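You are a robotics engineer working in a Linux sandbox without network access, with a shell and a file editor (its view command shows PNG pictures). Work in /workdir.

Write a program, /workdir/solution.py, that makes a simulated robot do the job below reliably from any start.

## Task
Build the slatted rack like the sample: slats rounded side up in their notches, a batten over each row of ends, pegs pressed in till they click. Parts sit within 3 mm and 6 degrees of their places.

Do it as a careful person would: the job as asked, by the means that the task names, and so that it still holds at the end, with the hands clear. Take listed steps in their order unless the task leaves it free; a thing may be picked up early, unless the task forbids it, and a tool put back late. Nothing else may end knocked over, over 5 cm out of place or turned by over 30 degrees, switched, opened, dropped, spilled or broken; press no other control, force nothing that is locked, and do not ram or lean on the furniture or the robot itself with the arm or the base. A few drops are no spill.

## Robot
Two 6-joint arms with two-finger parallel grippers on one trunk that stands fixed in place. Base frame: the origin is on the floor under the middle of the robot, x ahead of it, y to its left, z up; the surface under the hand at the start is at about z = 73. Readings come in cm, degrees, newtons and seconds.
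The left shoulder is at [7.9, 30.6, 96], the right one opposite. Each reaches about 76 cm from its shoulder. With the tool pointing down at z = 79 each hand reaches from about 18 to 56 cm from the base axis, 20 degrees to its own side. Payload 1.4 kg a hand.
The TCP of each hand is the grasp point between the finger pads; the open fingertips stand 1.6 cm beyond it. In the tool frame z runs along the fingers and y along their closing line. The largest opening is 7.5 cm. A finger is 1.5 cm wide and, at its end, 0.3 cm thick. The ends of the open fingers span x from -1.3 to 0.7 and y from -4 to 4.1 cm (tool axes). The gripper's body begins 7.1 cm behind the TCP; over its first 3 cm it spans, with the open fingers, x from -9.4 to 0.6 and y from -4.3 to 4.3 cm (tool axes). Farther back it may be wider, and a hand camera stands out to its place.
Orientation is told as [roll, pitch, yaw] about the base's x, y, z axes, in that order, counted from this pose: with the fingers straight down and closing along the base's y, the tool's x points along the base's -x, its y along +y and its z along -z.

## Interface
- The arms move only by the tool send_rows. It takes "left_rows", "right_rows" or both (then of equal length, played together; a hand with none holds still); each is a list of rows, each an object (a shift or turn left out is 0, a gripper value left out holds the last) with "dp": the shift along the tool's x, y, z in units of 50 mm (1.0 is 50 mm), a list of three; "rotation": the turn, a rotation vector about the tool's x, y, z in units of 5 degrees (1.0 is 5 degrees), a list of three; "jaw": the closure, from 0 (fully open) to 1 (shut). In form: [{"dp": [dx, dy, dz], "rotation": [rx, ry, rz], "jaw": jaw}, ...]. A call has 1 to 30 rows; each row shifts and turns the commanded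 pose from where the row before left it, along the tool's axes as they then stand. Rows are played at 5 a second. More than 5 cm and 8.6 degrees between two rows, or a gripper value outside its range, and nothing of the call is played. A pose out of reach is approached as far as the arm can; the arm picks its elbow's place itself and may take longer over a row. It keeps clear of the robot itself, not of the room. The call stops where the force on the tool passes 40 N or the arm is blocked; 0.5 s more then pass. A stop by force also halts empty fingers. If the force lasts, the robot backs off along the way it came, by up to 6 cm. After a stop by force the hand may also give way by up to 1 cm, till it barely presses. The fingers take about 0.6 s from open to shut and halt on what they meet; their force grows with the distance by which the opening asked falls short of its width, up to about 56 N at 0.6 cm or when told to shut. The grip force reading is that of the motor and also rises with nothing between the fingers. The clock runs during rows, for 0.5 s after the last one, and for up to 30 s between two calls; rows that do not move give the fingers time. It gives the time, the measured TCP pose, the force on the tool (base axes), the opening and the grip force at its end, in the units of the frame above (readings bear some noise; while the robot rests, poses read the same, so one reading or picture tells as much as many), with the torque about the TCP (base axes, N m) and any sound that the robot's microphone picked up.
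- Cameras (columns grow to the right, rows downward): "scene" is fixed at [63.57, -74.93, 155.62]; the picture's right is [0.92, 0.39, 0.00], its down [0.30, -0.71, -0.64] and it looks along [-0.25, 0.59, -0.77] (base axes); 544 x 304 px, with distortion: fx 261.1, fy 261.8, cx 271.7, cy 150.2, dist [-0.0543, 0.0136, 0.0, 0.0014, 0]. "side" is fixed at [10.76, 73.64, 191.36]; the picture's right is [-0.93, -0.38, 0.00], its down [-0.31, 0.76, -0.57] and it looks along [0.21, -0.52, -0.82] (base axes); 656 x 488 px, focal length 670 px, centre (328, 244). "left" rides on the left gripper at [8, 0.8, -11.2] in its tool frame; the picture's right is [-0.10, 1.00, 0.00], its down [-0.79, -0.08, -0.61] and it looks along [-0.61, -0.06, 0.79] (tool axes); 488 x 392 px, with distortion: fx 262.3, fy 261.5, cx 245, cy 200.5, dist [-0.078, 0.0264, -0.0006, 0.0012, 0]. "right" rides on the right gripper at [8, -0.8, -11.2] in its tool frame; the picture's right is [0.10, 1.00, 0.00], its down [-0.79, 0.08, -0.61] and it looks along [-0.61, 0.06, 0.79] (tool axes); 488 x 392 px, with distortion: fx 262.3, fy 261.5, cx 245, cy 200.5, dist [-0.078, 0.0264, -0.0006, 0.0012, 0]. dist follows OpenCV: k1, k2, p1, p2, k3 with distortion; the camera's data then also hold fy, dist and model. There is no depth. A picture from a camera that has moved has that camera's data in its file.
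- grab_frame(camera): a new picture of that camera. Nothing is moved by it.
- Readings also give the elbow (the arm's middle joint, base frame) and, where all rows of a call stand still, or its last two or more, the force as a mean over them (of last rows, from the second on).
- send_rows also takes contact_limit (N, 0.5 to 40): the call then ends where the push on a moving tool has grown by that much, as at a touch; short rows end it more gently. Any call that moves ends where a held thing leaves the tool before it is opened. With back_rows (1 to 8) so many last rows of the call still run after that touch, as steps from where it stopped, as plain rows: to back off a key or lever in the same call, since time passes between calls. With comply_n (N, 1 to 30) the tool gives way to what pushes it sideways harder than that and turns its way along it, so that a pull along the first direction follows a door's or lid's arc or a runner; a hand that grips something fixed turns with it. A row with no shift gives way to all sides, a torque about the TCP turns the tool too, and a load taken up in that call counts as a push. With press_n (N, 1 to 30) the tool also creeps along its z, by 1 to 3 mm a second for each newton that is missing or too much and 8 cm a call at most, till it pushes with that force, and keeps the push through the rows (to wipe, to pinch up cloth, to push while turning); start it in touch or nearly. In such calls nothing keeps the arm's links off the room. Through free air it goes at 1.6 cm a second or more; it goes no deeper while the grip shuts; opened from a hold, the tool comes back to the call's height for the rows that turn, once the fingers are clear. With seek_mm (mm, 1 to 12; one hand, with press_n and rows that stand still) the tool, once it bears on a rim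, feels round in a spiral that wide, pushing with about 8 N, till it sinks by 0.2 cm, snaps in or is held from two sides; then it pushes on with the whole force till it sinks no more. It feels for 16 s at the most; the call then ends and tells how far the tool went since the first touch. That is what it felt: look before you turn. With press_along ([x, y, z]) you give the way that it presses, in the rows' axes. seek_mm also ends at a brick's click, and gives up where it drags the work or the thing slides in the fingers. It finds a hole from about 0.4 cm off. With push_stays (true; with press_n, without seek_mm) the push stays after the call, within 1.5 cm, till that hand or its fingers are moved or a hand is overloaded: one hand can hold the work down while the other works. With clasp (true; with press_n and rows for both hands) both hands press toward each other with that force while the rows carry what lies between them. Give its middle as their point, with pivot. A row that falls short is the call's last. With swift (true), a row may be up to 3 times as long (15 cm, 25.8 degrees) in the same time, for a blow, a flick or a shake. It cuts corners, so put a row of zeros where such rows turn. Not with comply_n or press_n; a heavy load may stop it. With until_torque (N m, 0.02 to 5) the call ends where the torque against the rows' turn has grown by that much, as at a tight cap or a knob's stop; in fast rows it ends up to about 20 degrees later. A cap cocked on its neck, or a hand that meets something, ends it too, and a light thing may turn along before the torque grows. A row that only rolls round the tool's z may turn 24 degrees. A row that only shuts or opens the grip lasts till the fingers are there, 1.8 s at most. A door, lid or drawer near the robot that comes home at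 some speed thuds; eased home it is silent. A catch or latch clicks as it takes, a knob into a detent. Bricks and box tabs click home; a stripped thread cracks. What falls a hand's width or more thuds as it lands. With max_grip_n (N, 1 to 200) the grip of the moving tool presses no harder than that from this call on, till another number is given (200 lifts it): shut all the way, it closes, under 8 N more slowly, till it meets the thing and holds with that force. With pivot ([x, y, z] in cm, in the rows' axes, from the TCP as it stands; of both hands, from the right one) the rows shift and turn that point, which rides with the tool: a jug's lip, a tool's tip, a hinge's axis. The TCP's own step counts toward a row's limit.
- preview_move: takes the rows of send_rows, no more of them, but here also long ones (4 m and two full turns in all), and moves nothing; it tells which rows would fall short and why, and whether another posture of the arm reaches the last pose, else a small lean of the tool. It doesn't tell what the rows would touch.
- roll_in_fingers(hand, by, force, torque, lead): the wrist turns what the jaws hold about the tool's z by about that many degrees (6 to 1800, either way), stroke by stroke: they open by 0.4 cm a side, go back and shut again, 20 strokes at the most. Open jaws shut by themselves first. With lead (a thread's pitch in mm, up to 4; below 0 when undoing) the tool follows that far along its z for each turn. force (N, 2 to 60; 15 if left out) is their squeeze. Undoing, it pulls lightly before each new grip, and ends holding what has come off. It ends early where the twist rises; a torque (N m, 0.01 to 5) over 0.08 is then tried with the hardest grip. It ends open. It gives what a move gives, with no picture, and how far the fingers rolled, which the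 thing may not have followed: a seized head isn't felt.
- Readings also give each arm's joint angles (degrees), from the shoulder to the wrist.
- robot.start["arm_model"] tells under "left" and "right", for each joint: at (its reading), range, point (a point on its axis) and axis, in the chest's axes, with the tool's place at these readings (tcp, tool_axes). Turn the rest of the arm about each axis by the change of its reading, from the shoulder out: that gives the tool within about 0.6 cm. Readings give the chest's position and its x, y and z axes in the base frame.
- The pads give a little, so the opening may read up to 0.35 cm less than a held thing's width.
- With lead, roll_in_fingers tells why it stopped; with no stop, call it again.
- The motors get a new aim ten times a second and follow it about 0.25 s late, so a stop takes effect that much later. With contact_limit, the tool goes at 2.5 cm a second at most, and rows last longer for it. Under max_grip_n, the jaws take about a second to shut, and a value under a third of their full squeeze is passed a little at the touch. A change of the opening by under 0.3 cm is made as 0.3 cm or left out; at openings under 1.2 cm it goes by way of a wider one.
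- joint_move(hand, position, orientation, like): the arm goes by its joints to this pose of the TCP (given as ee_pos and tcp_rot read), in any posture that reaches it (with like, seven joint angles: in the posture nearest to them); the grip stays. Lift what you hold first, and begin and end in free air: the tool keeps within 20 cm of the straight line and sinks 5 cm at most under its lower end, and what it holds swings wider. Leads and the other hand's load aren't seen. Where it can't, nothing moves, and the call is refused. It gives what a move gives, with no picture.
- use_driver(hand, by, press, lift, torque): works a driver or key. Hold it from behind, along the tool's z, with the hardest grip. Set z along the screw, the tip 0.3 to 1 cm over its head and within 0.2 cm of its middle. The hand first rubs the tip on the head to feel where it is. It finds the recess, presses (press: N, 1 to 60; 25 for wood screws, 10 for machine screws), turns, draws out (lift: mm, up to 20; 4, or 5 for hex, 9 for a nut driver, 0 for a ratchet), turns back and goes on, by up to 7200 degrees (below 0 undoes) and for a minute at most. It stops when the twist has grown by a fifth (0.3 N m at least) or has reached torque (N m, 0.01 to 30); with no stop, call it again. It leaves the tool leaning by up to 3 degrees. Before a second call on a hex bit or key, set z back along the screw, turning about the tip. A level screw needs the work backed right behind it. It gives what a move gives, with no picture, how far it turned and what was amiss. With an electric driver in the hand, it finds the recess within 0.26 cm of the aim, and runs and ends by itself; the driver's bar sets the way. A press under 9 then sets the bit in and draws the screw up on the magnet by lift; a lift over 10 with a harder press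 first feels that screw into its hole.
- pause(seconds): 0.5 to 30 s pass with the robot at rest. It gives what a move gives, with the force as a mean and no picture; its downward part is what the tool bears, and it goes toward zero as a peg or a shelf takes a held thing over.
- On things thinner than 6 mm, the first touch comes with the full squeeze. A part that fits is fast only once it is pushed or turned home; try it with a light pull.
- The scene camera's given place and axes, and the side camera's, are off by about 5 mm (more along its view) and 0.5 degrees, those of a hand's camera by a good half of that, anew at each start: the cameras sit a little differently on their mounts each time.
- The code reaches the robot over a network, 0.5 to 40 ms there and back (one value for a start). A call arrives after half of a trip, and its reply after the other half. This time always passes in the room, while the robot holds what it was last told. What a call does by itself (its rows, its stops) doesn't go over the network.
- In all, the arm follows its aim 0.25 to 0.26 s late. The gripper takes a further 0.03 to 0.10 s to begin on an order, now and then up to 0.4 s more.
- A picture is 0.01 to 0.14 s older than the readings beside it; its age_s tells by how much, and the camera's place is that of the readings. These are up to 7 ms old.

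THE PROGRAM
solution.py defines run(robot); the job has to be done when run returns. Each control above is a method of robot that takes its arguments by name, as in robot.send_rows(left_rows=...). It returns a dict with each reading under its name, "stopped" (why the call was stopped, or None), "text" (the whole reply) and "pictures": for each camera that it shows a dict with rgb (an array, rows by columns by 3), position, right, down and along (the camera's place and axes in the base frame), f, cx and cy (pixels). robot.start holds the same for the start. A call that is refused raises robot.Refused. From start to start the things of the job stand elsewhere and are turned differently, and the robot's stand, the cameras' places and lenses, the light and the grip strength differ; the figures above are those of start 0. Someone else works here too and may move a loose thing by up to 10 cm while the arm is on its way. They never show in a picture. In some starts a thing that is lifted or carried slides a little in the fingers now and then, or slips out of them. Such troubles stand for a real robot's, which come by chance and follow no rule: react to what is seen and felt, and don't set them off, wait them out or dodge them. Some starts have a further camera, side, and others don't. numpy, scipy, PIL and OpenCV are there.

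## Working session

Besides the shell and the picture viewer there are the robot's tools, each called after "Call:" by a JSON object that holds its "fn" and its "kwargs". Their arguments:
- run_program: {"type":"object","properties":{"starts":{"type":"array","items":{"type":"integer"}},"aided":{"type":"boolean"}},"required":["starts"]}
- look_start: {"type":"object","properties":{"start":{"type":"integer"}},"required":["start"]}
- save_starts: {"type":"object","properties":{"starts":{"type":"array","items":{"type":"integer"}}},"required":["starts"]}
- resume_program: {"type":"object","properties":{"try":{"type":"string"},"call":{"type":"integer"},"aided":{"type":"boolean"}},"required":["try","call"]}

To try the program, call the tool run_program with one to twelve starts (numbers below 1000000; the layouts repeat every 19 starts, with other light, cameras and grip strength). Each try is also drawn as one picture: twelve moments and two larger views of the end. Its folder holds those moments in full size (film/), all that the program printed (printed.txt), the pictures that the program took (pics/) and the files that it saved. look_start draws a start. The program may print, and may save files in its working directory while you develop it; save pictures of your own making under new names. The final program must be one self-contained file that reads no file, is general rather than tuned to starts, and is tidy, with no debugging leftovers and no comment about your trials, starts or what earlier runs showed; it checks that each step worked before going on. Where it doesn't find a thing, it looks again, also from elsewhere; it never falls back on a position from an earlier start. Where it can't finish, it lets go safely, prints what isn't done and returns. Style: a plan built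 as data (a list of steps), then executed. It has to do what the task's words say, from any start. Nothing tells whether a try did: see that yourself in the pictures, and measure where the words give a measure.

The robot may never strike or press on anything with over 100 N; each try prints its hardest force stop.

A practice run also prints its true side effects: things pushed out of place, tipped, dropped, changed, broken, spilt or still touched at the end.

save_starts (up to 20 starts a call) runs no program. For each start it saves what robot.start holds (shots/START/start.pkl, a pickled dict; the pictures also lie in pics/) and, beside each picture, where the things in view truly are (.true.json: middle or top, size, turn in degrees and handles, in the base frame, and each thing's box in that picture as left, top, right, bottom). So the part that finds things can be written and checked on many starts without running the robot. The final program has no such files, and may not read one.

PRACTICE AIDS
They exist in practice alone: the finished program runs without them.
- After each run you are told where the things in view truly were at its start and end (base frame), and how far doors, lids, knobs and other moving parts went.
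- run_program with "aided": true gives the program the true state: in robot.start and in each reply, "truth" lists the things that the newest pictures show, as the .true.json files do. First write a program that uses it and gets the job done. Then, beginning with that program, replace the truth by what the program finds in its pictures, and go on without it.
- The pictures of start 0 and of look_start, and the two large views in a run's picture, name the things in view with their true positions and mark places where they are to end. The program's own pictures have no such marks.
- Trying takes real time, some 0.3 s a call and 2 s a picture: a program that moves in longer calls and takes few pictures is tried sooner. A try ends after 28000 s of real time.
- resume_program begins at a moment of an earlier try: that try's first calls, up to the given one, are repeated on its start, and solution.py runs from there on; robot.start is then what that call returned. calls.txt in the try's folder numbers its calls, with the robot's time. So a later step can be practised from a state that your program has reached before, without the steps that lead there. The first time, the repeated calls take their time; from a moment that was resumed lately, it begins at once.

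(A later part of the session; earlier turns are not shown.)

Call:
{"fn": "run_program", "kwargs": {"starts": [17,18,20,21], "aided": true}}

```text
start 17: the program ran to its end; ended at 709 s after 392 calls; force stops 0; side effects: sl peg2 is still touched; picture: runs/037_start17/film.png
truly, at the start (base frame, cm): notched rack frame middle [46.1, 8.4, 74.5], turned -92.0 degrees; wide green slat middle [36.1, 37.4, 73.6], turned -99.0 degrees; narrow pale slat middle [46.5, 53.3, 73.6], turned 83.0 degrees; narrow pale slat middle [35.4, 46.7, 73.6], turned 92.0 degrees; narrow pale slat middle [46.0, 42.6, 73.6], turned -91.0 degrees; wide green slat middle [44.4, -22.7, 73.6], turned -82.0 degrees; narrow pale slat middle [41.2, 30.6, 73.6], turned 97.0 degrees; narrow pale slat middle [46.4, -12.8, 73.6], turned -92.0 degrees; narrow pale slat middle [44.7, -17.0, 73.6], turned -90.0 degrees; wide green slat middle [42.1, -30.9, 73.6], turned 78.0 degrees; dark batten middle [26.5, 14.6, 73.5], turned -91.0 degrees; dark batten middle [31.1, 6.4, 73.5], turned -90.0 degrees; wooden peg middle [22.9, -32.6, 73.9], turned 135.0 degrees; wooden peg middle [23.3, -26.8, 73.9], turned 40.0 degrees; wooden peg middle [24.0, -21.7, 73.7], turned 70.0 degrees; wooden peg middle [21.2, -2.5, 73.7], turned -40.0 degrees
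truly, at the end (base frame, cm): notched rack frame middle [46.3, 8.4, 74.5], turned -91.0 degrees; wide green slat middle [46.7, 21.8, 75.4], turned -91.0 degrees; narrow pale slat middle [46.6, 18.5, 75.4], turned 88.0 degrees; narrow pale slat middle [46.5, 15.1, 75.4], turned 89.0 degrees; narrow pale slat middle [46.4, 11.8, 75.4], turned -91.0 degrees; wide green slat middle [46.3, 8.4, 75.4], turned -91.0 degrees; narrow pale slat middle [46.2, 5.1, 75.4], turned 89.0 degrees; narrow pale slat middle [46.2, 1.8, 75.4], turned -91.0 degrees; narrow pale slat middle [46.1, -1.6, 75.4], turned -92.0 degrees; wide green slat middle [46.0, -4.9, 75.4], turned 89.0 degrees; dark batten middle [37.5, 8.6, 76.6], turned -90.0 degrees; dark batten middle [54.9, 8.4, 76.6], turned -91.0 degrees; wooden peg middle [42.2, -19.7, 75.1], turned 127.0 degrees; wooden peg middle [23.3, -26.8, 73.9], turned 40.0 degrees; wooden peg middle [30.4, 11.7, 79.9], turned 14.0 degrees; wooden peg middle [21.2, -2.5, 73.7], turned -40.0 degrees
[stock 18: 15+0] | 105  held thing left tool| [stock 125: 4+11] | 133  left arm does not reach| | 133  left arm does not reach| | 133  left arm does not reach| | 133  left arm does not reach| | 133  left arm does not reach| | 133  left arm does not reach| | 133  left arm does not reach| | 133  left arm does not reach| | 133  left arm does not reach| | 133  left arm does not reach| | 133 ss_peg (near right peg), set_peg (near left peg), |

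start 18: the program ran to its end; ended at 1877 s after 1000 calls; force stops 0; side effects: none; picture: runs/037_start18/film.png
truly, at the start (base frame, cm): notched rack frame middle [52.2, 0.8, 74.5], turned -95.0 degrees; wide green slat middle [51.5, 27.5, 73.6], turned -89.0 degrees; narrow pale slat middle [33.3, 28.8, 73.6], turned 37.0 degrees; narrow pale slat middle [56.7, 39.5, 73.6], turned -88.0 degrees; narrow pale slat middle [51.0, 32.9, 73.6], turned -95.0 degrees; wide green slat middle [38.3, -34.3, 73.6], turned -2.0 degrees; narrow pale slat middle [55.1, 23.4, 73.6], turned 88.0 degrees; narrow pale slat middle [62.4, -31.5, 73.6], turned 75.0 degrees; narrow pale slat middle [55.5, -20.0, 73.6], turned 89.0 degrees; wide green slat middle [54.8, -44.5, 73.6], turned 71.0 degrees; dark batten middle [31.6, 1.8, 73.5], turned -90.0 degrees; dark batten middle [36.8, -2.3, 73.5], turned -92.0 degrees; wooden peg middle [26.1, -27.4, 73.9], turned -151.0 degrees; wooden peg middle [44.3, -31.4, 73.9], turned 176.0 degrees; wooden peg middle [31.1, -46.5, 73.7], turned -154.0 degrees; wooden peg middle [25.1, -6.0, 73.5], turned -179.0 degrees
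truly, at the end (base frame, cm): notched rack frame middle [41.0, 2.4, 74.5], turned -105.0 degrees; wide green slat middle [41.0, 2.4, 75.4], turned -105.0 degrees; narrow pale slat middle [41.9, 5.6, 75.4], turned 75.0 degrees; narrow pale slat middle [43.6, 12.1, 75.4], turned -105.0 degrees; narrow pale slat middle [42.7, 8.9, 75.4], turned -105.0 degrees; wide green slat middle [44.4, 15.3, 75.4], turned -105.0 degrees; narrow pale slat middle [40.2, -0.9, 75.4], turned 75.0 degrees; narrow pale slat middle [38.5, -7.4, 75.4], turned 75.0 degrees; narrow pale slat middle [39.3, -4.1, 75.4], turned 75.0 degrees; wide green slat middle [37.6, -10.6, 75.4], turned 75.0 degrees; dark batten middle [32.6, 4.6, 76.6], turned -105.0 degrees; dark batten middle [49.3, 0.2, 76.6], turned -105.0 degrees; wooden peg middle [45.2, -15.5, 76.4], turned -62.0 degrees; wooden peg middle [72.3, -71.1, 73.7], turned -74.0 degrees; wooden peg middle [28.5, -11.2, 76.4], turned -148.0 degrees; wooden peg middle [36.7, 20.3, 76.5], turned -120.0 degrees
[stock 18: 15+0] | 133  peg is not where it was| [stock 153: 2+13] | 168  peg is not where it was| [stock 188: 1+14] | 192  fingers missed peg| [stock 212: 0+14] | 213  no peg can be brought to its place| [stock 233: 1+14] | 236  peg is not where it was| [stock 256: 1+14] | 262  fingers missed peg| [stock 282: 1+14] | 286  peg is not where it was| [stock 306: 1+14] | 309  peg is not where it was| [stock 329: 0+14] | 330  no peg can be brought to its place| | 330 Not done: set_peg (far left peg), press_peg (far l|

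start 20: the program ran to its end; ended at 4080 s after 2182 calls; force stops 0; side effects: none; picture: runs/037_start20/film.png
truly, at the start (base frame, cm): notched rack frame middle [58.3, 1.2, 74.5], turned -96.0 degrees; wide green slat middle [61.5, 27.9, 73.6], turned -89.0 degrees; narrow pale slat middle [56.1, 41.3, 73.6], turned -95.0 degrees; narrow pale slat middle [57.0, 37.0, 73.6], turned -86.0 degrees; narrow pale slat middle [58.3, 32.3, 73.6], turned -90.0 degrees; wide green slat middle [57.4, -31.2, 73.6], turned -92.0 degrees; narrow pale slat middle [59.1, 22.6, 73.6], turned -92.0 degrees; narrow pale slat middle [55.8, -20.5, 73.6], turned -95.0 degrees; narrow pale slat middle [59.3, -44.2, 73.6], turned 89.0 degrees; wide green slat middle [56.7, -38.2, 73.6], turned -83.0 degrees; dark batten middle [35.0, 10.0, 73.5], turned -89.0 degrees; dark batten middle [42.0, 1.2, 73.5], turned -94.0 degrees; wooden peg middle [31.5, -30.7, 73.9], turned -76.0 degrees; wooden peg middle [43.6, -37.2, 73.9], turned 29.0 degrees; wooden peg middle [44.0, -43.4, 73.7], turned -90.0 degrees; wooden peg middle [62.7, -26.7, 73.7], turned -161.0 degrees
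truly, at the end (base frame, cm): notched rack frame middle [55.4, 0.6, 74.5], turned -100.0 degrees; wide green slat middle [57.5, 13.8, 75.4], turned -100.0 degrees; narrow pale slat middle [57.0, 10.5, 75.4], turned -100.0 degrees; narrow pale slat middle [56.4, 7.2, 75.4], turned -100.0 degrees; narrow pale slat middle [55.9, 3.9, 75.4], turned -100.0 degrees; wide green slat middle [55.3, 0.5, 75.4], turned -100.0 degrees; narrow pale slat middle [54.8, -2.7, 75.4], turned -100.0 degrees; narrow pale slat middle [54.2, -6.0, 75.4], turned -100.0 degrees; narrow pale slat middle [53.6, -9.3, 75.4], turned 80.0 degrees; wide green slat middle [53.1, -12.6, 75.4], turned -100.0 degrees; dark batten middle [47.0, 2.1, 76.6], turned -100.0 degrees; dark batten middle [63.8, -0.9, 76.6], turned -100.0 degrees; wooden peg middle [49.6, 18.1, 76.4], turned -158.0 degrees; wooden peg middle [66.6, 15.2, 76.4], turned 82.0 degrees; wooden peg middle [44.1, -14.0, 76.4], turned -101.0 degrees; wooden peg middle [61.1, -16.9, 76.4], turned -53.0 degrees
[stock 18: 15+0] | 70  held thing left tool| [stock 80: 8+7] | 131  right arm is held back| [stock 141: 4+11] | 211  peg has left batten's hole| [stock 221: 1+14] | 223  right arm is held back| [stock 243: 1+14] | 246  left arm does not reach| [stock 256: 1+14] | 293  frame is not where it was| [stock 303: 0+15] | 305  frame is not where it was| [stock 315: 0+15] [stock 413: 0+15] [stock 511: 0+15] [stock 523: 0+15] [stock 541: 0+15] [stock 553: 0+15] | 555 The rack is built.|

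start 21: the program ran to its end; ended at 2356 s after 1272 calls; force stops 0; side effects: none; picture: runs/037_start21/film.png
truly, at the start (base frame, cm): notched rack frame middle [51.5, 0.0, 74.5], turned -90.0 degrees; wide green slat middle [50.9, 26.4, 73.6], turned -90.0 degrees; narrow pale slat middle [56.3, 41.0, 73.6], turned -95.0 degrees; narrow pale slat middle [52.3, 36.2, 73.6], turned -89.0 degrees; narrow pale slat middle [54.2, 31.2, 73.6], turned -83.0 degrees; wide green slat middle [52.5, -31.7, 73.6], turned -89.0 degrees; narrow pale slat middle [51.8, 21.0, 73.6], turned -97.0 degrees; narrow pale slat middle [63.1, -20.5, 73.6], turned -92.0 degrees; narrow pale slat middle [53.7, -27.7, 73.6], turned -92.0 degrees; wide green slat middle [55.7, -35.6, 73.6], turned -90.0 degrees; dark batten middle [27.9, -17.3, 73.5], turned 93.0 degrees; dark batten middle [37.1, 14.2, 73.5], turned -94.0 degrees; wooden peg middle [40.0, -44.7, 73.9], turned 180.0 degrees; wooden peg middle [64.6, -41.4, 73.9], turned -62.0 degrees; wooden peg middle [34.6, -17.4, 73.7], turned -83.0 degrees; wooden peg middle [40.5, -36.7, 73.7], turned -31.0 degrees
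truly, at the end (base frame, cm): notched rack frame middle [48.4, 0.0, 74.5], turned -90.0 degrees; wide green slat middle [48.3, 13.4, 75.4], turned -90.0 degrees; narrow pale slat middle [48.4, 6.7, 75.4], turned -90.0 degrees; narrow pale slat middle [48.4, 3.3, 75.4], turned -90.0 degrees; narrow pale slat middle [48.4, -3.4, 75.4], turned -90.0 degrees; wide green slat middle [48.4, 0.0, 75.4], turned -90.0 degrees; narrow pale slat middle [48.4, -6.7, 75.4], turned -90.0 degrees; narrow pale slat middle [48.4, 10.0, 75.4], turned -90.0 degrees; narrow pale slat middle [48.4, -10.0, 75.4], turned -90.0 degrees; wide green slat middle [48.4, -13.4, 75.4], turned -90.0 degrees; dark batten middle [56.9, 0.1, 76.6], turned 90.0 degrees; dark batten middle [39.9, -0.1, 76.6], turned -90.0 degrees; wooden peg middle [56.9, 16.3, 76.4], turned 102.0 degrees; wooden peg middle [57.0, -16.3, 76.4], turned -95.0 degrees; wooden peg middle [39.8, -16.3, 76.4], turned -117.0 degrees; wooden peg middle [39.7, 16.3, 76.4], turned 135.0 degrees
[stock 28: 14+0] | 77  no pale slat can be brought to its place| [stock 87: 8+7] | 188  frame is not where it was| [stock 198: 0+15] | 224  near batten is not where it was| [stock 234: 0+15] [stock 280: 0+15] | 282  frame is not where it was| [stock 292: 0+15] [stock 316: 0+15] [stock 334: 0+15] [stock 346: 0+15] | 348 The rack is built.|
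```

```bash
cd /workdir && wc -l src/*.py && ls tmp | head -80 && ls | head -60
```

```text
    74 src/a_base.py
   143 src/b_shapes.py
   323 src/c_vision.py
   290 src/d_arm.py
   441 src/e_bench.py
   800 src/f_steps.py
   109 src/g_plan.py
    61 src/x_dev.py
  2241 total
a.png
b.png
bench_fit.py
blk.py
blk2.py
c_vision_old.py
cal.py
cal_008_start1.pkl
cal_008_start14.pkl
cal_008_start2.pkl
cal_008_start6.pkl
cal_008_start9.pkl
dry.py
e.py
e1.py
e2.py
e40.py
e41.py
ed.py
far.py
fit1.py
fits.pkl
fits2.pkl
found.pkl
g1.py
g2.py
g3.py
geo.py
geofit.py
lay.py
lefta.png
leftb.png
lib.py
log.py
ls.py
m.py
mk.py
o1.txt
o2.txt
p1.py
p2.py
pr.py
pr2.py
press.py
probe.py
r.py
r1.py
rect.py
refit.py
righta.png
rightb.png
rows.pkl
scores.py
sh.py
sidea.png
sideb.png
src_022
src_033
src_034
src_035
stock.py
str.py
t.py
t1.py
t10.py
t11.py
t12.py
t13.py
t14.py
t2.py
t3.py
t4.py
t5.py
t6.py
t7.py
t8.py
t9.py
u1.py
u2.py
u3.py
devlib.py
exp1.py
exp2.py
exp3.py
exp4.py
exp5.py
exp6.py
exp7.py
kin.py
pics
runs
shots
solution.py
src
start0
tmp
vis0.py
vis1.py
```

```bash
cd /workdir && cat src/a_base.py src/d_arm.py
```

```text
"""Builds the slatted rack: nine slats, two battens, four pegs.

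Lengths are in cm. A pose is a 4 x 4 matrix. The hand cameras find every part by fitting
its drawing to the edges in a picture, and steer it to its place relative to the frame.
"""
import itertools
import re

import cv2
import numpy as np
from scipy.optimize import least_squares
from scipy.spatial import ConvexHull
from scipy.spatial.transform import Rotation

norm = np.linalg.norm


class Setback(Exception):
    """A step did not work out; it may be tried again."""


# ---------------------------------------------------------------- poses

def pose(rotation=np.eye(3), position=(0, 0, 0)):
    matrix = np.eye(4)
    matrix[:3, :3], matrix[:3, 3] = rotation, position
    return matrix


def shift(x=0.0, y=0.0, z=0.0):
    return pose(position=(x, y, z))


def twist(vector):
    """The pose for a shift (first three numbers) and a rotation vector (last three)."""
    return pose(cv2.Rodrigues(np.array(vector[3:], float))[0], vector[:3])


def turn(axis, degrees):
    return twist(np.radians(degrees) * np.eye(6)[3 + "xyz".index(axis)])


def untwist(matrix):
    return np.r_[matrix[:3, 3], Rotation.from_matrix(matrix[:3, :3]).as_rotvec()]


def inverse(matrix):
    return pose(matrix[:3, :3].T, -matrix[:3, :3].T @ matrix[:3, 3])


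def apply(matrix, points):
    return np.asarray(points, float) @ matrix[:3, :3].T + matrix[:3, 3]


def squared_up(rotation):
    left, _, right = np.linalg.svd(rotation)
    return left @ right


def heading(matrix):
    return np.degrees(np.arctan2(matrix[1, 0], matrix[0, 0]))


def blend(start, end, share):
    return start @ twist(untwist(inverse(start) @ end) * share)


FINGERS_DOWN = pose(np.diag([-1.0, 1.0, -1.0]))


def hand_pose(position, yaw=0.0, lean=0.0, roll=0.0):
    """A tool pose; with a positive lean the fingers point ahead and the camera sinks."""
    return shift(*position) @ turn("z", yaw) @ turn("y", -lean) @ turn("x", roll) @ FINGERS_DOWN


# ---------------------------------------------------------------- the arms

JOINTS = [0, 1, 3, 4, 5, 6]      # of the seven angles in a reading, those that move


class Chain:
    """The kinematics of one arm, as its motors tell them."""

    def __init__(self, model, chest):
        self.home = np.radians(model["at"])[JOINTS]
        self.limits = np.radians(model["range"])[JOINTS].T
        self.points = apply(chest, np.array(model["point"])[JOINTS])
        axes = np.array(model["axis"])[JOINTS] @ chest[:3, :3].T
        self.axes = axes / norm(axes, axis=1, keepdims=True)
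        self.tool = chest @ pose(squared_up(np.array(model["tool_axes"]).T), model["tcp"])
        self.screws = np.zeros((6, 4, 4))
        for screw, point, axis in zip(self.screws, self.points, self.axes):
            screw[:3, :3], screw[:3, 3] = np.cross(np.eye(3), axis), np.cross(point, axis)

    def links(self, q):
        angle = (q - self.home)[:, None, None]
        steps = np.eye(4) + np.sin(angle) * self.screws
        steps += (1 - np.cos(angle)) * (self.screws @ self.screws)
        return np.array(list(itertools.accumulate(steps, np.matmul)))

    def forward(self, q):
        return self.links(q)[-1] @ self.tool

    def jacobian(self, q):
        """The tool's pose and how it shifts and turns with each joint."""
        links = self.links(q)
        tool = links[-1] @ self.tool
        axes = (links[:, :3, :3] @ self.axes[:, :, None])[..., 0]
        points = (links[:, :3, :3] @ self.points[:, :, None])[..., 0] + links[:, :3, 3]
        return tool, np.vstack([np.cross(axes, tool[:3, 3] - points).T, axes.T])

    def solve(self, target, q):
        """The joint angles for a pose, sought from q, and by how much they miss it."""
        weight = np.array([1, 1, 1, 15, 15, 15])
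        for _ in range(30):
            tool, jacobian = self.jacobian(q)
            rotation = cv2.Rodrigues(target[:3, :3] @ tool[:3, :3].T)[0][:, 0]
            error = np.r_[target[:3, 3] - tool[:3, 3], rotation] * weight
            jacobian = jacobian * weight[:, None]
            step = np.linalg.solve(jacobian.T @ jacobian + 0.3 * np.eye(6), jacobian.T @ error)
            last, q = q, np.clip(q + step * min(1, 0.4 / (abs(step).max() + 1e-12)), *self.limits)
            if abs(q - last).max() < 2e-5:
                break
        return q, norm(error)


class Errors:
    """How the true joints and camera differ from the readings: learnt from pictures."""

    DOUBT = np.r_[np.radians([0.6, 0.6, 0.6, 2, 2, 3]),      # joint offsets
                  0.3, 0.3, 0.3, np.radians([0.4] * 3),      # camera mount
                  np.radians([0.05, 0.08, 0.3, 0.1])]        # give of three joints, play of the first
    USUAL = np.r_[np.zeros(12), np.radians([0.06, 0.06, 0.35, -0.15])]

    def __init__(self, chain, mount):
        self.chain, self.given_mount, self.values = chain, mount, self.USUAL

    def weight_torques(self, q):
        links = self.chain.links(q)
        points = (links[:, :3, :3] @ self.chain.points[:, :, None])[..., 0] + links[:, :3, 3]
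        axis = links[1, :3, :3] @ self.chain.axes[1]
        hand = apply(links[-1] @ self.chain.tool, (-3, 0, -8))
        centres = np.array([points[1] + points[2], points[2] + points[3], points[3] + hand]) / 2
        centres, weights = np.vstack([centres, hand]), np.array([14, 10, 8, 9]) / 100
        lever = np.cross((0, 0, -1), axis)
        signs = self.chain.axes[1:4] @ self.chain.axes[1]
        return signs * [weights[i:] @ (centres[i:] - points[i + 1]) @ lever for i in range(3)]

    def joint_errors(self, q, drive, values):
        errors = values[:6].copy()
        errors[1:4] += values[12:15] * self.weight_torques(q)
        errors[0] += values[15] * drive
        return errors

    def tool(self, q, drive=0.0, values=None):
        values = self.values if values is None else values
        return self.chain.forward(q + self.joint_errors(q, drive, values))

    def mount(self, values=None):
        return self.given_mount @ twist((self.values if values is None else values)[6:12])


FRICTION = np.radians([0.25, 0.75, 0.55, 0.42, 0.42, 0.38])
USUAL_LEAD = np.array([-FRICTION, FRICTION])
STIFFNESS = np.array([8000, 8000, 8000, 1000, 1000, 1000])       # N cm per radian
MOST_BEND = np.array([0.14, 0.165, 0.11, 0.125])                 # more counts as a blocked arm
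WRIST_BEND, MOST_SLANT = 0.08, 0.3                               # radians; N per N
BRISK, EASY, SLOW = 1.0, 0.5, 0.12
BASE_PLATE = (16.4, 43.5, 85.2)      # its front, sides and top, with the room that the robot keeps
GRIPPER_HULL = box(np.linspace(-8.9, 0.5, 5), (-1, 0, 1), np.linspace(-12, -3.2, 5))
CAMERA_HULL = turned((4, 1), (7.2, 1.9), (9.8, 1.5), (10.4, 0)) - (0, 0, 11.5)


def outside(beyond):
    """The least distance from a box, of points that lie this far beyond its faces."""
    return (norm(beyond.clip(0), axis=-1) + beyond.max(-1).clip(None, 0)).min()


def within(tolerance, one, other, points):
    """Whether the points of a body agree between two poses, to a tolerance for each axis."""
    return norm((apply(one, points) - apply(other, points)) / tolerance, axis=1).max() < 1


class Arm:
    """One arm: its readings (q), its commanded joint angles (aim) and what it holds (load)."""

    def __init__(self, robot, side):
        start = robot.start
        self.robot, self.side, self.sign = robot, side, 1 if side == "left" else -1
        chest = pose(squared_up(np.array(start["chest axes"]).T), start["chest position"])
        self.chain = Chain(start["arm_model"][side], chest)
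        self.parking = hand_pose((29, 36 * self.sign, 99), lean=8)
        self.q, self.drive, self.clicked = self.chain.home, 0.0, False
        self.read(start)
        picture = robot.grab_frame(camera=side)["pictures"][side]
        mount = inverse(self.chain.forward(self.q)) @ camera_pose(picture)
        self.errors = Errors(self.chain, mount)
        self.aim, self.lead = None, USUAL_LEAD
        self.load, self.origin, self.tried = None, None, []

    def read(self, reply):
        angles = Rotation.from_euler("xyz", reply[f"{self.side}_tcp_rot"], degrees=True)
        self.note_tool(pose(angles.as_matrix(), reply[f"{self.side}_ee_pos"]) @ FINGERS_DOWN,
                       np.radians(reply[f"{self.side}_joint angles"])[JOINTS])
        self.opening, self.reply = reply[f"{self.side}_opening"], reply
        self.clicked |= bool(re.search("heard:.*(snap|click)", reply["text"]))

    def note_tool(self, tool, angles):
        """Refines the joint angles by the tool's reading, and follows the first joint's play."""
        last, self.q = self.q, self.chain.solve(tool, angles)[0]
        self.drive = np.clip(self.drive + (self.q[0] - last[0]) / -Errors.USUAL[15], -1, 1)

    @property
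    def tool(self):
        return self.errors.tool(self.q, self.drive)

    def joints_for(self, target):
        """The readings at which the tool is truly at a pose, or None if it is out of reach."""
        offset = apply(target, (-4.4, 0, -16.6)) - self.chain.points[0]
        bearing = np.arctan2(offset[1], offset[0])
        ahead = target @ FINGERS_DOWN
        roll = (bearing - np.arctan2(-ahead[0, 1], ahead[1, 1]) + np.pi) % (2 * np.pi) - np.pi
        if norm(offset[:2]) > 62 or abs(roll) > 2.4:
            return None
        guess = np.array([-self.sign * bearing, 0.5, 1.6, 0.8, np.pi / 2, -self.sign * roll])
        q, miss = self.chain.solve(target, guess)
        q = q - self.errors.joint_errors(q, 0, self.errors.values)
        return q if miss < 0.02 and self.slack(q) > 0 else None

    def slack(self, q):
        """How many degrees the joints are from their limits and the elbow from being straight."""
        (low, high), both = self.chain.limits, np.array([q, q + self.errors.values[:6]])
        return np.degrees(min((both - low).min(), (high - both).min(), (q[2] - 0.27) / 2)) - 3

    def base_gap(self, q, opening):
        """How far the hand is from where the robot would stop it to spare its own base."""
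        hull = np.vstack([GRIPPER_HULL * (1, 4.4 + opening / 5, 1), CAMERA_HULL])
        return outside(abs(apply(self.chain.forward(q), hull)) - BASE_PLATE)

    def send(self, rows, **options):
        self.read(self.robot.send_rows(**{f"{self.side}_rows": rows}, **options))
        if self.reply["stopped"] or re.search("out of reach|short", self.reply["text"]):
            self.aim = None
            raise Setback(self.reply["stopped"] or f"the {self.side} arm fell short")

    def play(self, aims, pace, opening=None, rows_per_call=30):
        """Takes the command through these joint angles, easing into and out of each."""
        rows, limits = [], np.array([4, 0.14]) * pace
        for last, aim in zip([self.aim, *aims], aims):
            for count in itertools.count(1):
                shares = (1 - np.cos(np.linspace(0, np.pi, count + 1))) / 2
                poses = [self.chain.forward(last + (aim - last) * share) for share in shares]
                steps = np.array([untwist(inverse(a) @ b) for a, b in zip(poses, poses[1:])])
                if (norm(steps.reshape(-1, 2, 3), axis=2) < limits).all():
                    break
            rows += [{"dp": list(s[:3] / 5), "rotation": list(np.degrees(s[3:]) / 5)} for s in steps]
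        if opening is not None:
            rows[0]["jaw"] = 1 - opening / FULL_OPENING
        self.aim = aims[-1]
        for i in range(0, len(rows), rows_per_call):
            self.send(rows[i:i + rows_per_call])

    def reach(self, goals, pace, opening=None, touching=False):
        """Leads the joints to these goals in turn, commanding them beyond by what friction holds.

        What they then still lack teaches the lead for next time, unless the hand touches a thing.
        """
        play = self.errors.values[15] * np.eye(6)[0]
        aims, last, drive = [], self.q, self.drive
        for goal in goals:
            way = np.clip((goal - last - play * drive) / 0.001, -1, 1)
            drive += abs(way[0]) * (np.sign(way[0]) - drive)
            lead = self.lead.mean(0) + way * (self.lead[1] - self.lead[0]) / 2
            aims += [last + lead, goal - play * drive + lead]
            last = goal - play * drive
        self.play(aims, pace, opening)
        lack, high = last - self.q, (self.tool - self.errors.tool(goals[-1]))[2, 3]
        propped = high > 0.5 and self.reply[f"{self.side}_ft_force"][2] > 6
        if abs(lack).max() > 0.2 or not touching and (abs(lack).max() > 0.08 or propped):
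            self.aim = None
            raise Setback(f"the {self.side} arm is held back")
        if not touching:
            lead = self.lead + lack.clip(-0.01, 0.01) * (0.45 + 0.15 * np.array([-way, way]))
            self.lead = lead.clip(USUAL_LEAD - 0.02, USUAL_LEAD + 0.02)

    def move(self, targets, pace=SLOW, **options):
        """Moves the tool through poses that lie a few centimetres apart at the most."""
        goals = [self.joints_for(target) for target in targets]
        if any(goal is None for goal in goals):
            raise Setback(f"the {self.side} arm does not reach")
        self.reach(goals, pace, **options)

    def settle(self, target, points, tolerance):
        """Moves on to a pose till these points (in tool axes) read within the tolerance."""
        for _ in range(4):
            if not within(tolerance, self.tool, target, points):
                self.move([target])

    def bend(self, q, point, force):
        """By how much the soft joints must be overdriven to push down with a point of the tool.

        Where the wrist is too weak for that, the push slants a little along the hand.
        """
        tool, jacobian = self.chain.jacobian(q)
        moves = jacobian[:3] + np.cross(jacobian[3:].T, tool[:3, :3] @ point).T
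        out = np.cross(jacobian[3:, 1], (0, 0, 1)) @ moves / STIFFNESS
        down = -force * moves[2] / STIFFNESS
        slant = (np.clip(down[3], -WRIST_BEND, WRIST_BEND) - down[3]) / out[3]
        return down + out * np.clip(slant, -MOST_SLANT * force, MOST_SLANT * force)

    def strength(self, q, point):
        """The hardest push in a posture that does not count as a blocked arm."""
        return next(force for force in range(32, 0, -1)
                    if (abs(self.bend(q, point, force)[:4]) < MOST_BEND).all())

    def push(self, point, force):
        bend = self.bend(self.q, point, force)
        aim = self.q + self.lead.mean(0) + np.tanh(bend / FRICTION) * FRICTION + bend
        self.play([aim], 0.2, rows_per_call=3)

    def grip(self, opening, **options):
        still = {"dp": [0, 0, 0]}
        self.send([{**still, "jaw": 1 - opening / FULL_OPENING}, still, still], **options)

    def go_by_joints(self, tool):
        """Moves through free air to a pose as it reads, after which the command is known."""
        angles = Rotation.from_matrix((tool @ FINGERS_DOWN)[:3, :3]).as_euler("xyz", degrees=True)
        self.read(self.robot.joint_move(hand=self.side, position=list(tool[:3, 3]),
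                                        orientation=list(angles),
                                        like=self.reply[f"{self.side}_joint angles"]))
        self.aim = self.chain.solve(tool, self.q)[0]

    def back_off(self, height):
        """Rises into free air and takes up the command anew, as after a stop."""
        rise = int(height - self.tool[2, 3])
        if rise > 0:
            rows = [{"dp": list(self.tool[2, :3] / 5)}] * rise
            self.read(self.robot.send_rows(**{f"{self.side}_rows": rows}))
        bending = max(0, 0.8 - self.q[2]) * np.array([0, -0.5, 1, -0.5, 0, 0])
        try:
            self.go_by_joints(self.chain.forward(self.q + bending))
        except self.robot.Refused:
            self.go_by_joints(self.parking)

    def look(self):
        picture = self.robot.grab_frame(camera=self.side)["pictures"][self.side]
        self.note_tool(camera_pose(picture) @ inverse(self.errors.given_mount), self.q)
        return Sight(self, picture)


class Sight(View):
    """A hand camera's view, with the readings that it was taken at."""

    def __init__(self, arm, picture):
        super().__init__(picture, None)
        self.arm, self.q, self.drive, self.opening = arm, arm.q, arm.drive, arm.opening
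        self.place()

    def place(self):
        self.tool, mount = self.arm.errors.tool(self.q, self.drive), self.arm.errors.mount()
        self.pose = self.tool @ mount
        hand = finger_solids(self.opening, FINGER) + [PALM]
        self.hidden = self.cover([apply(inverse(mount), solid) for solid in hand])
```

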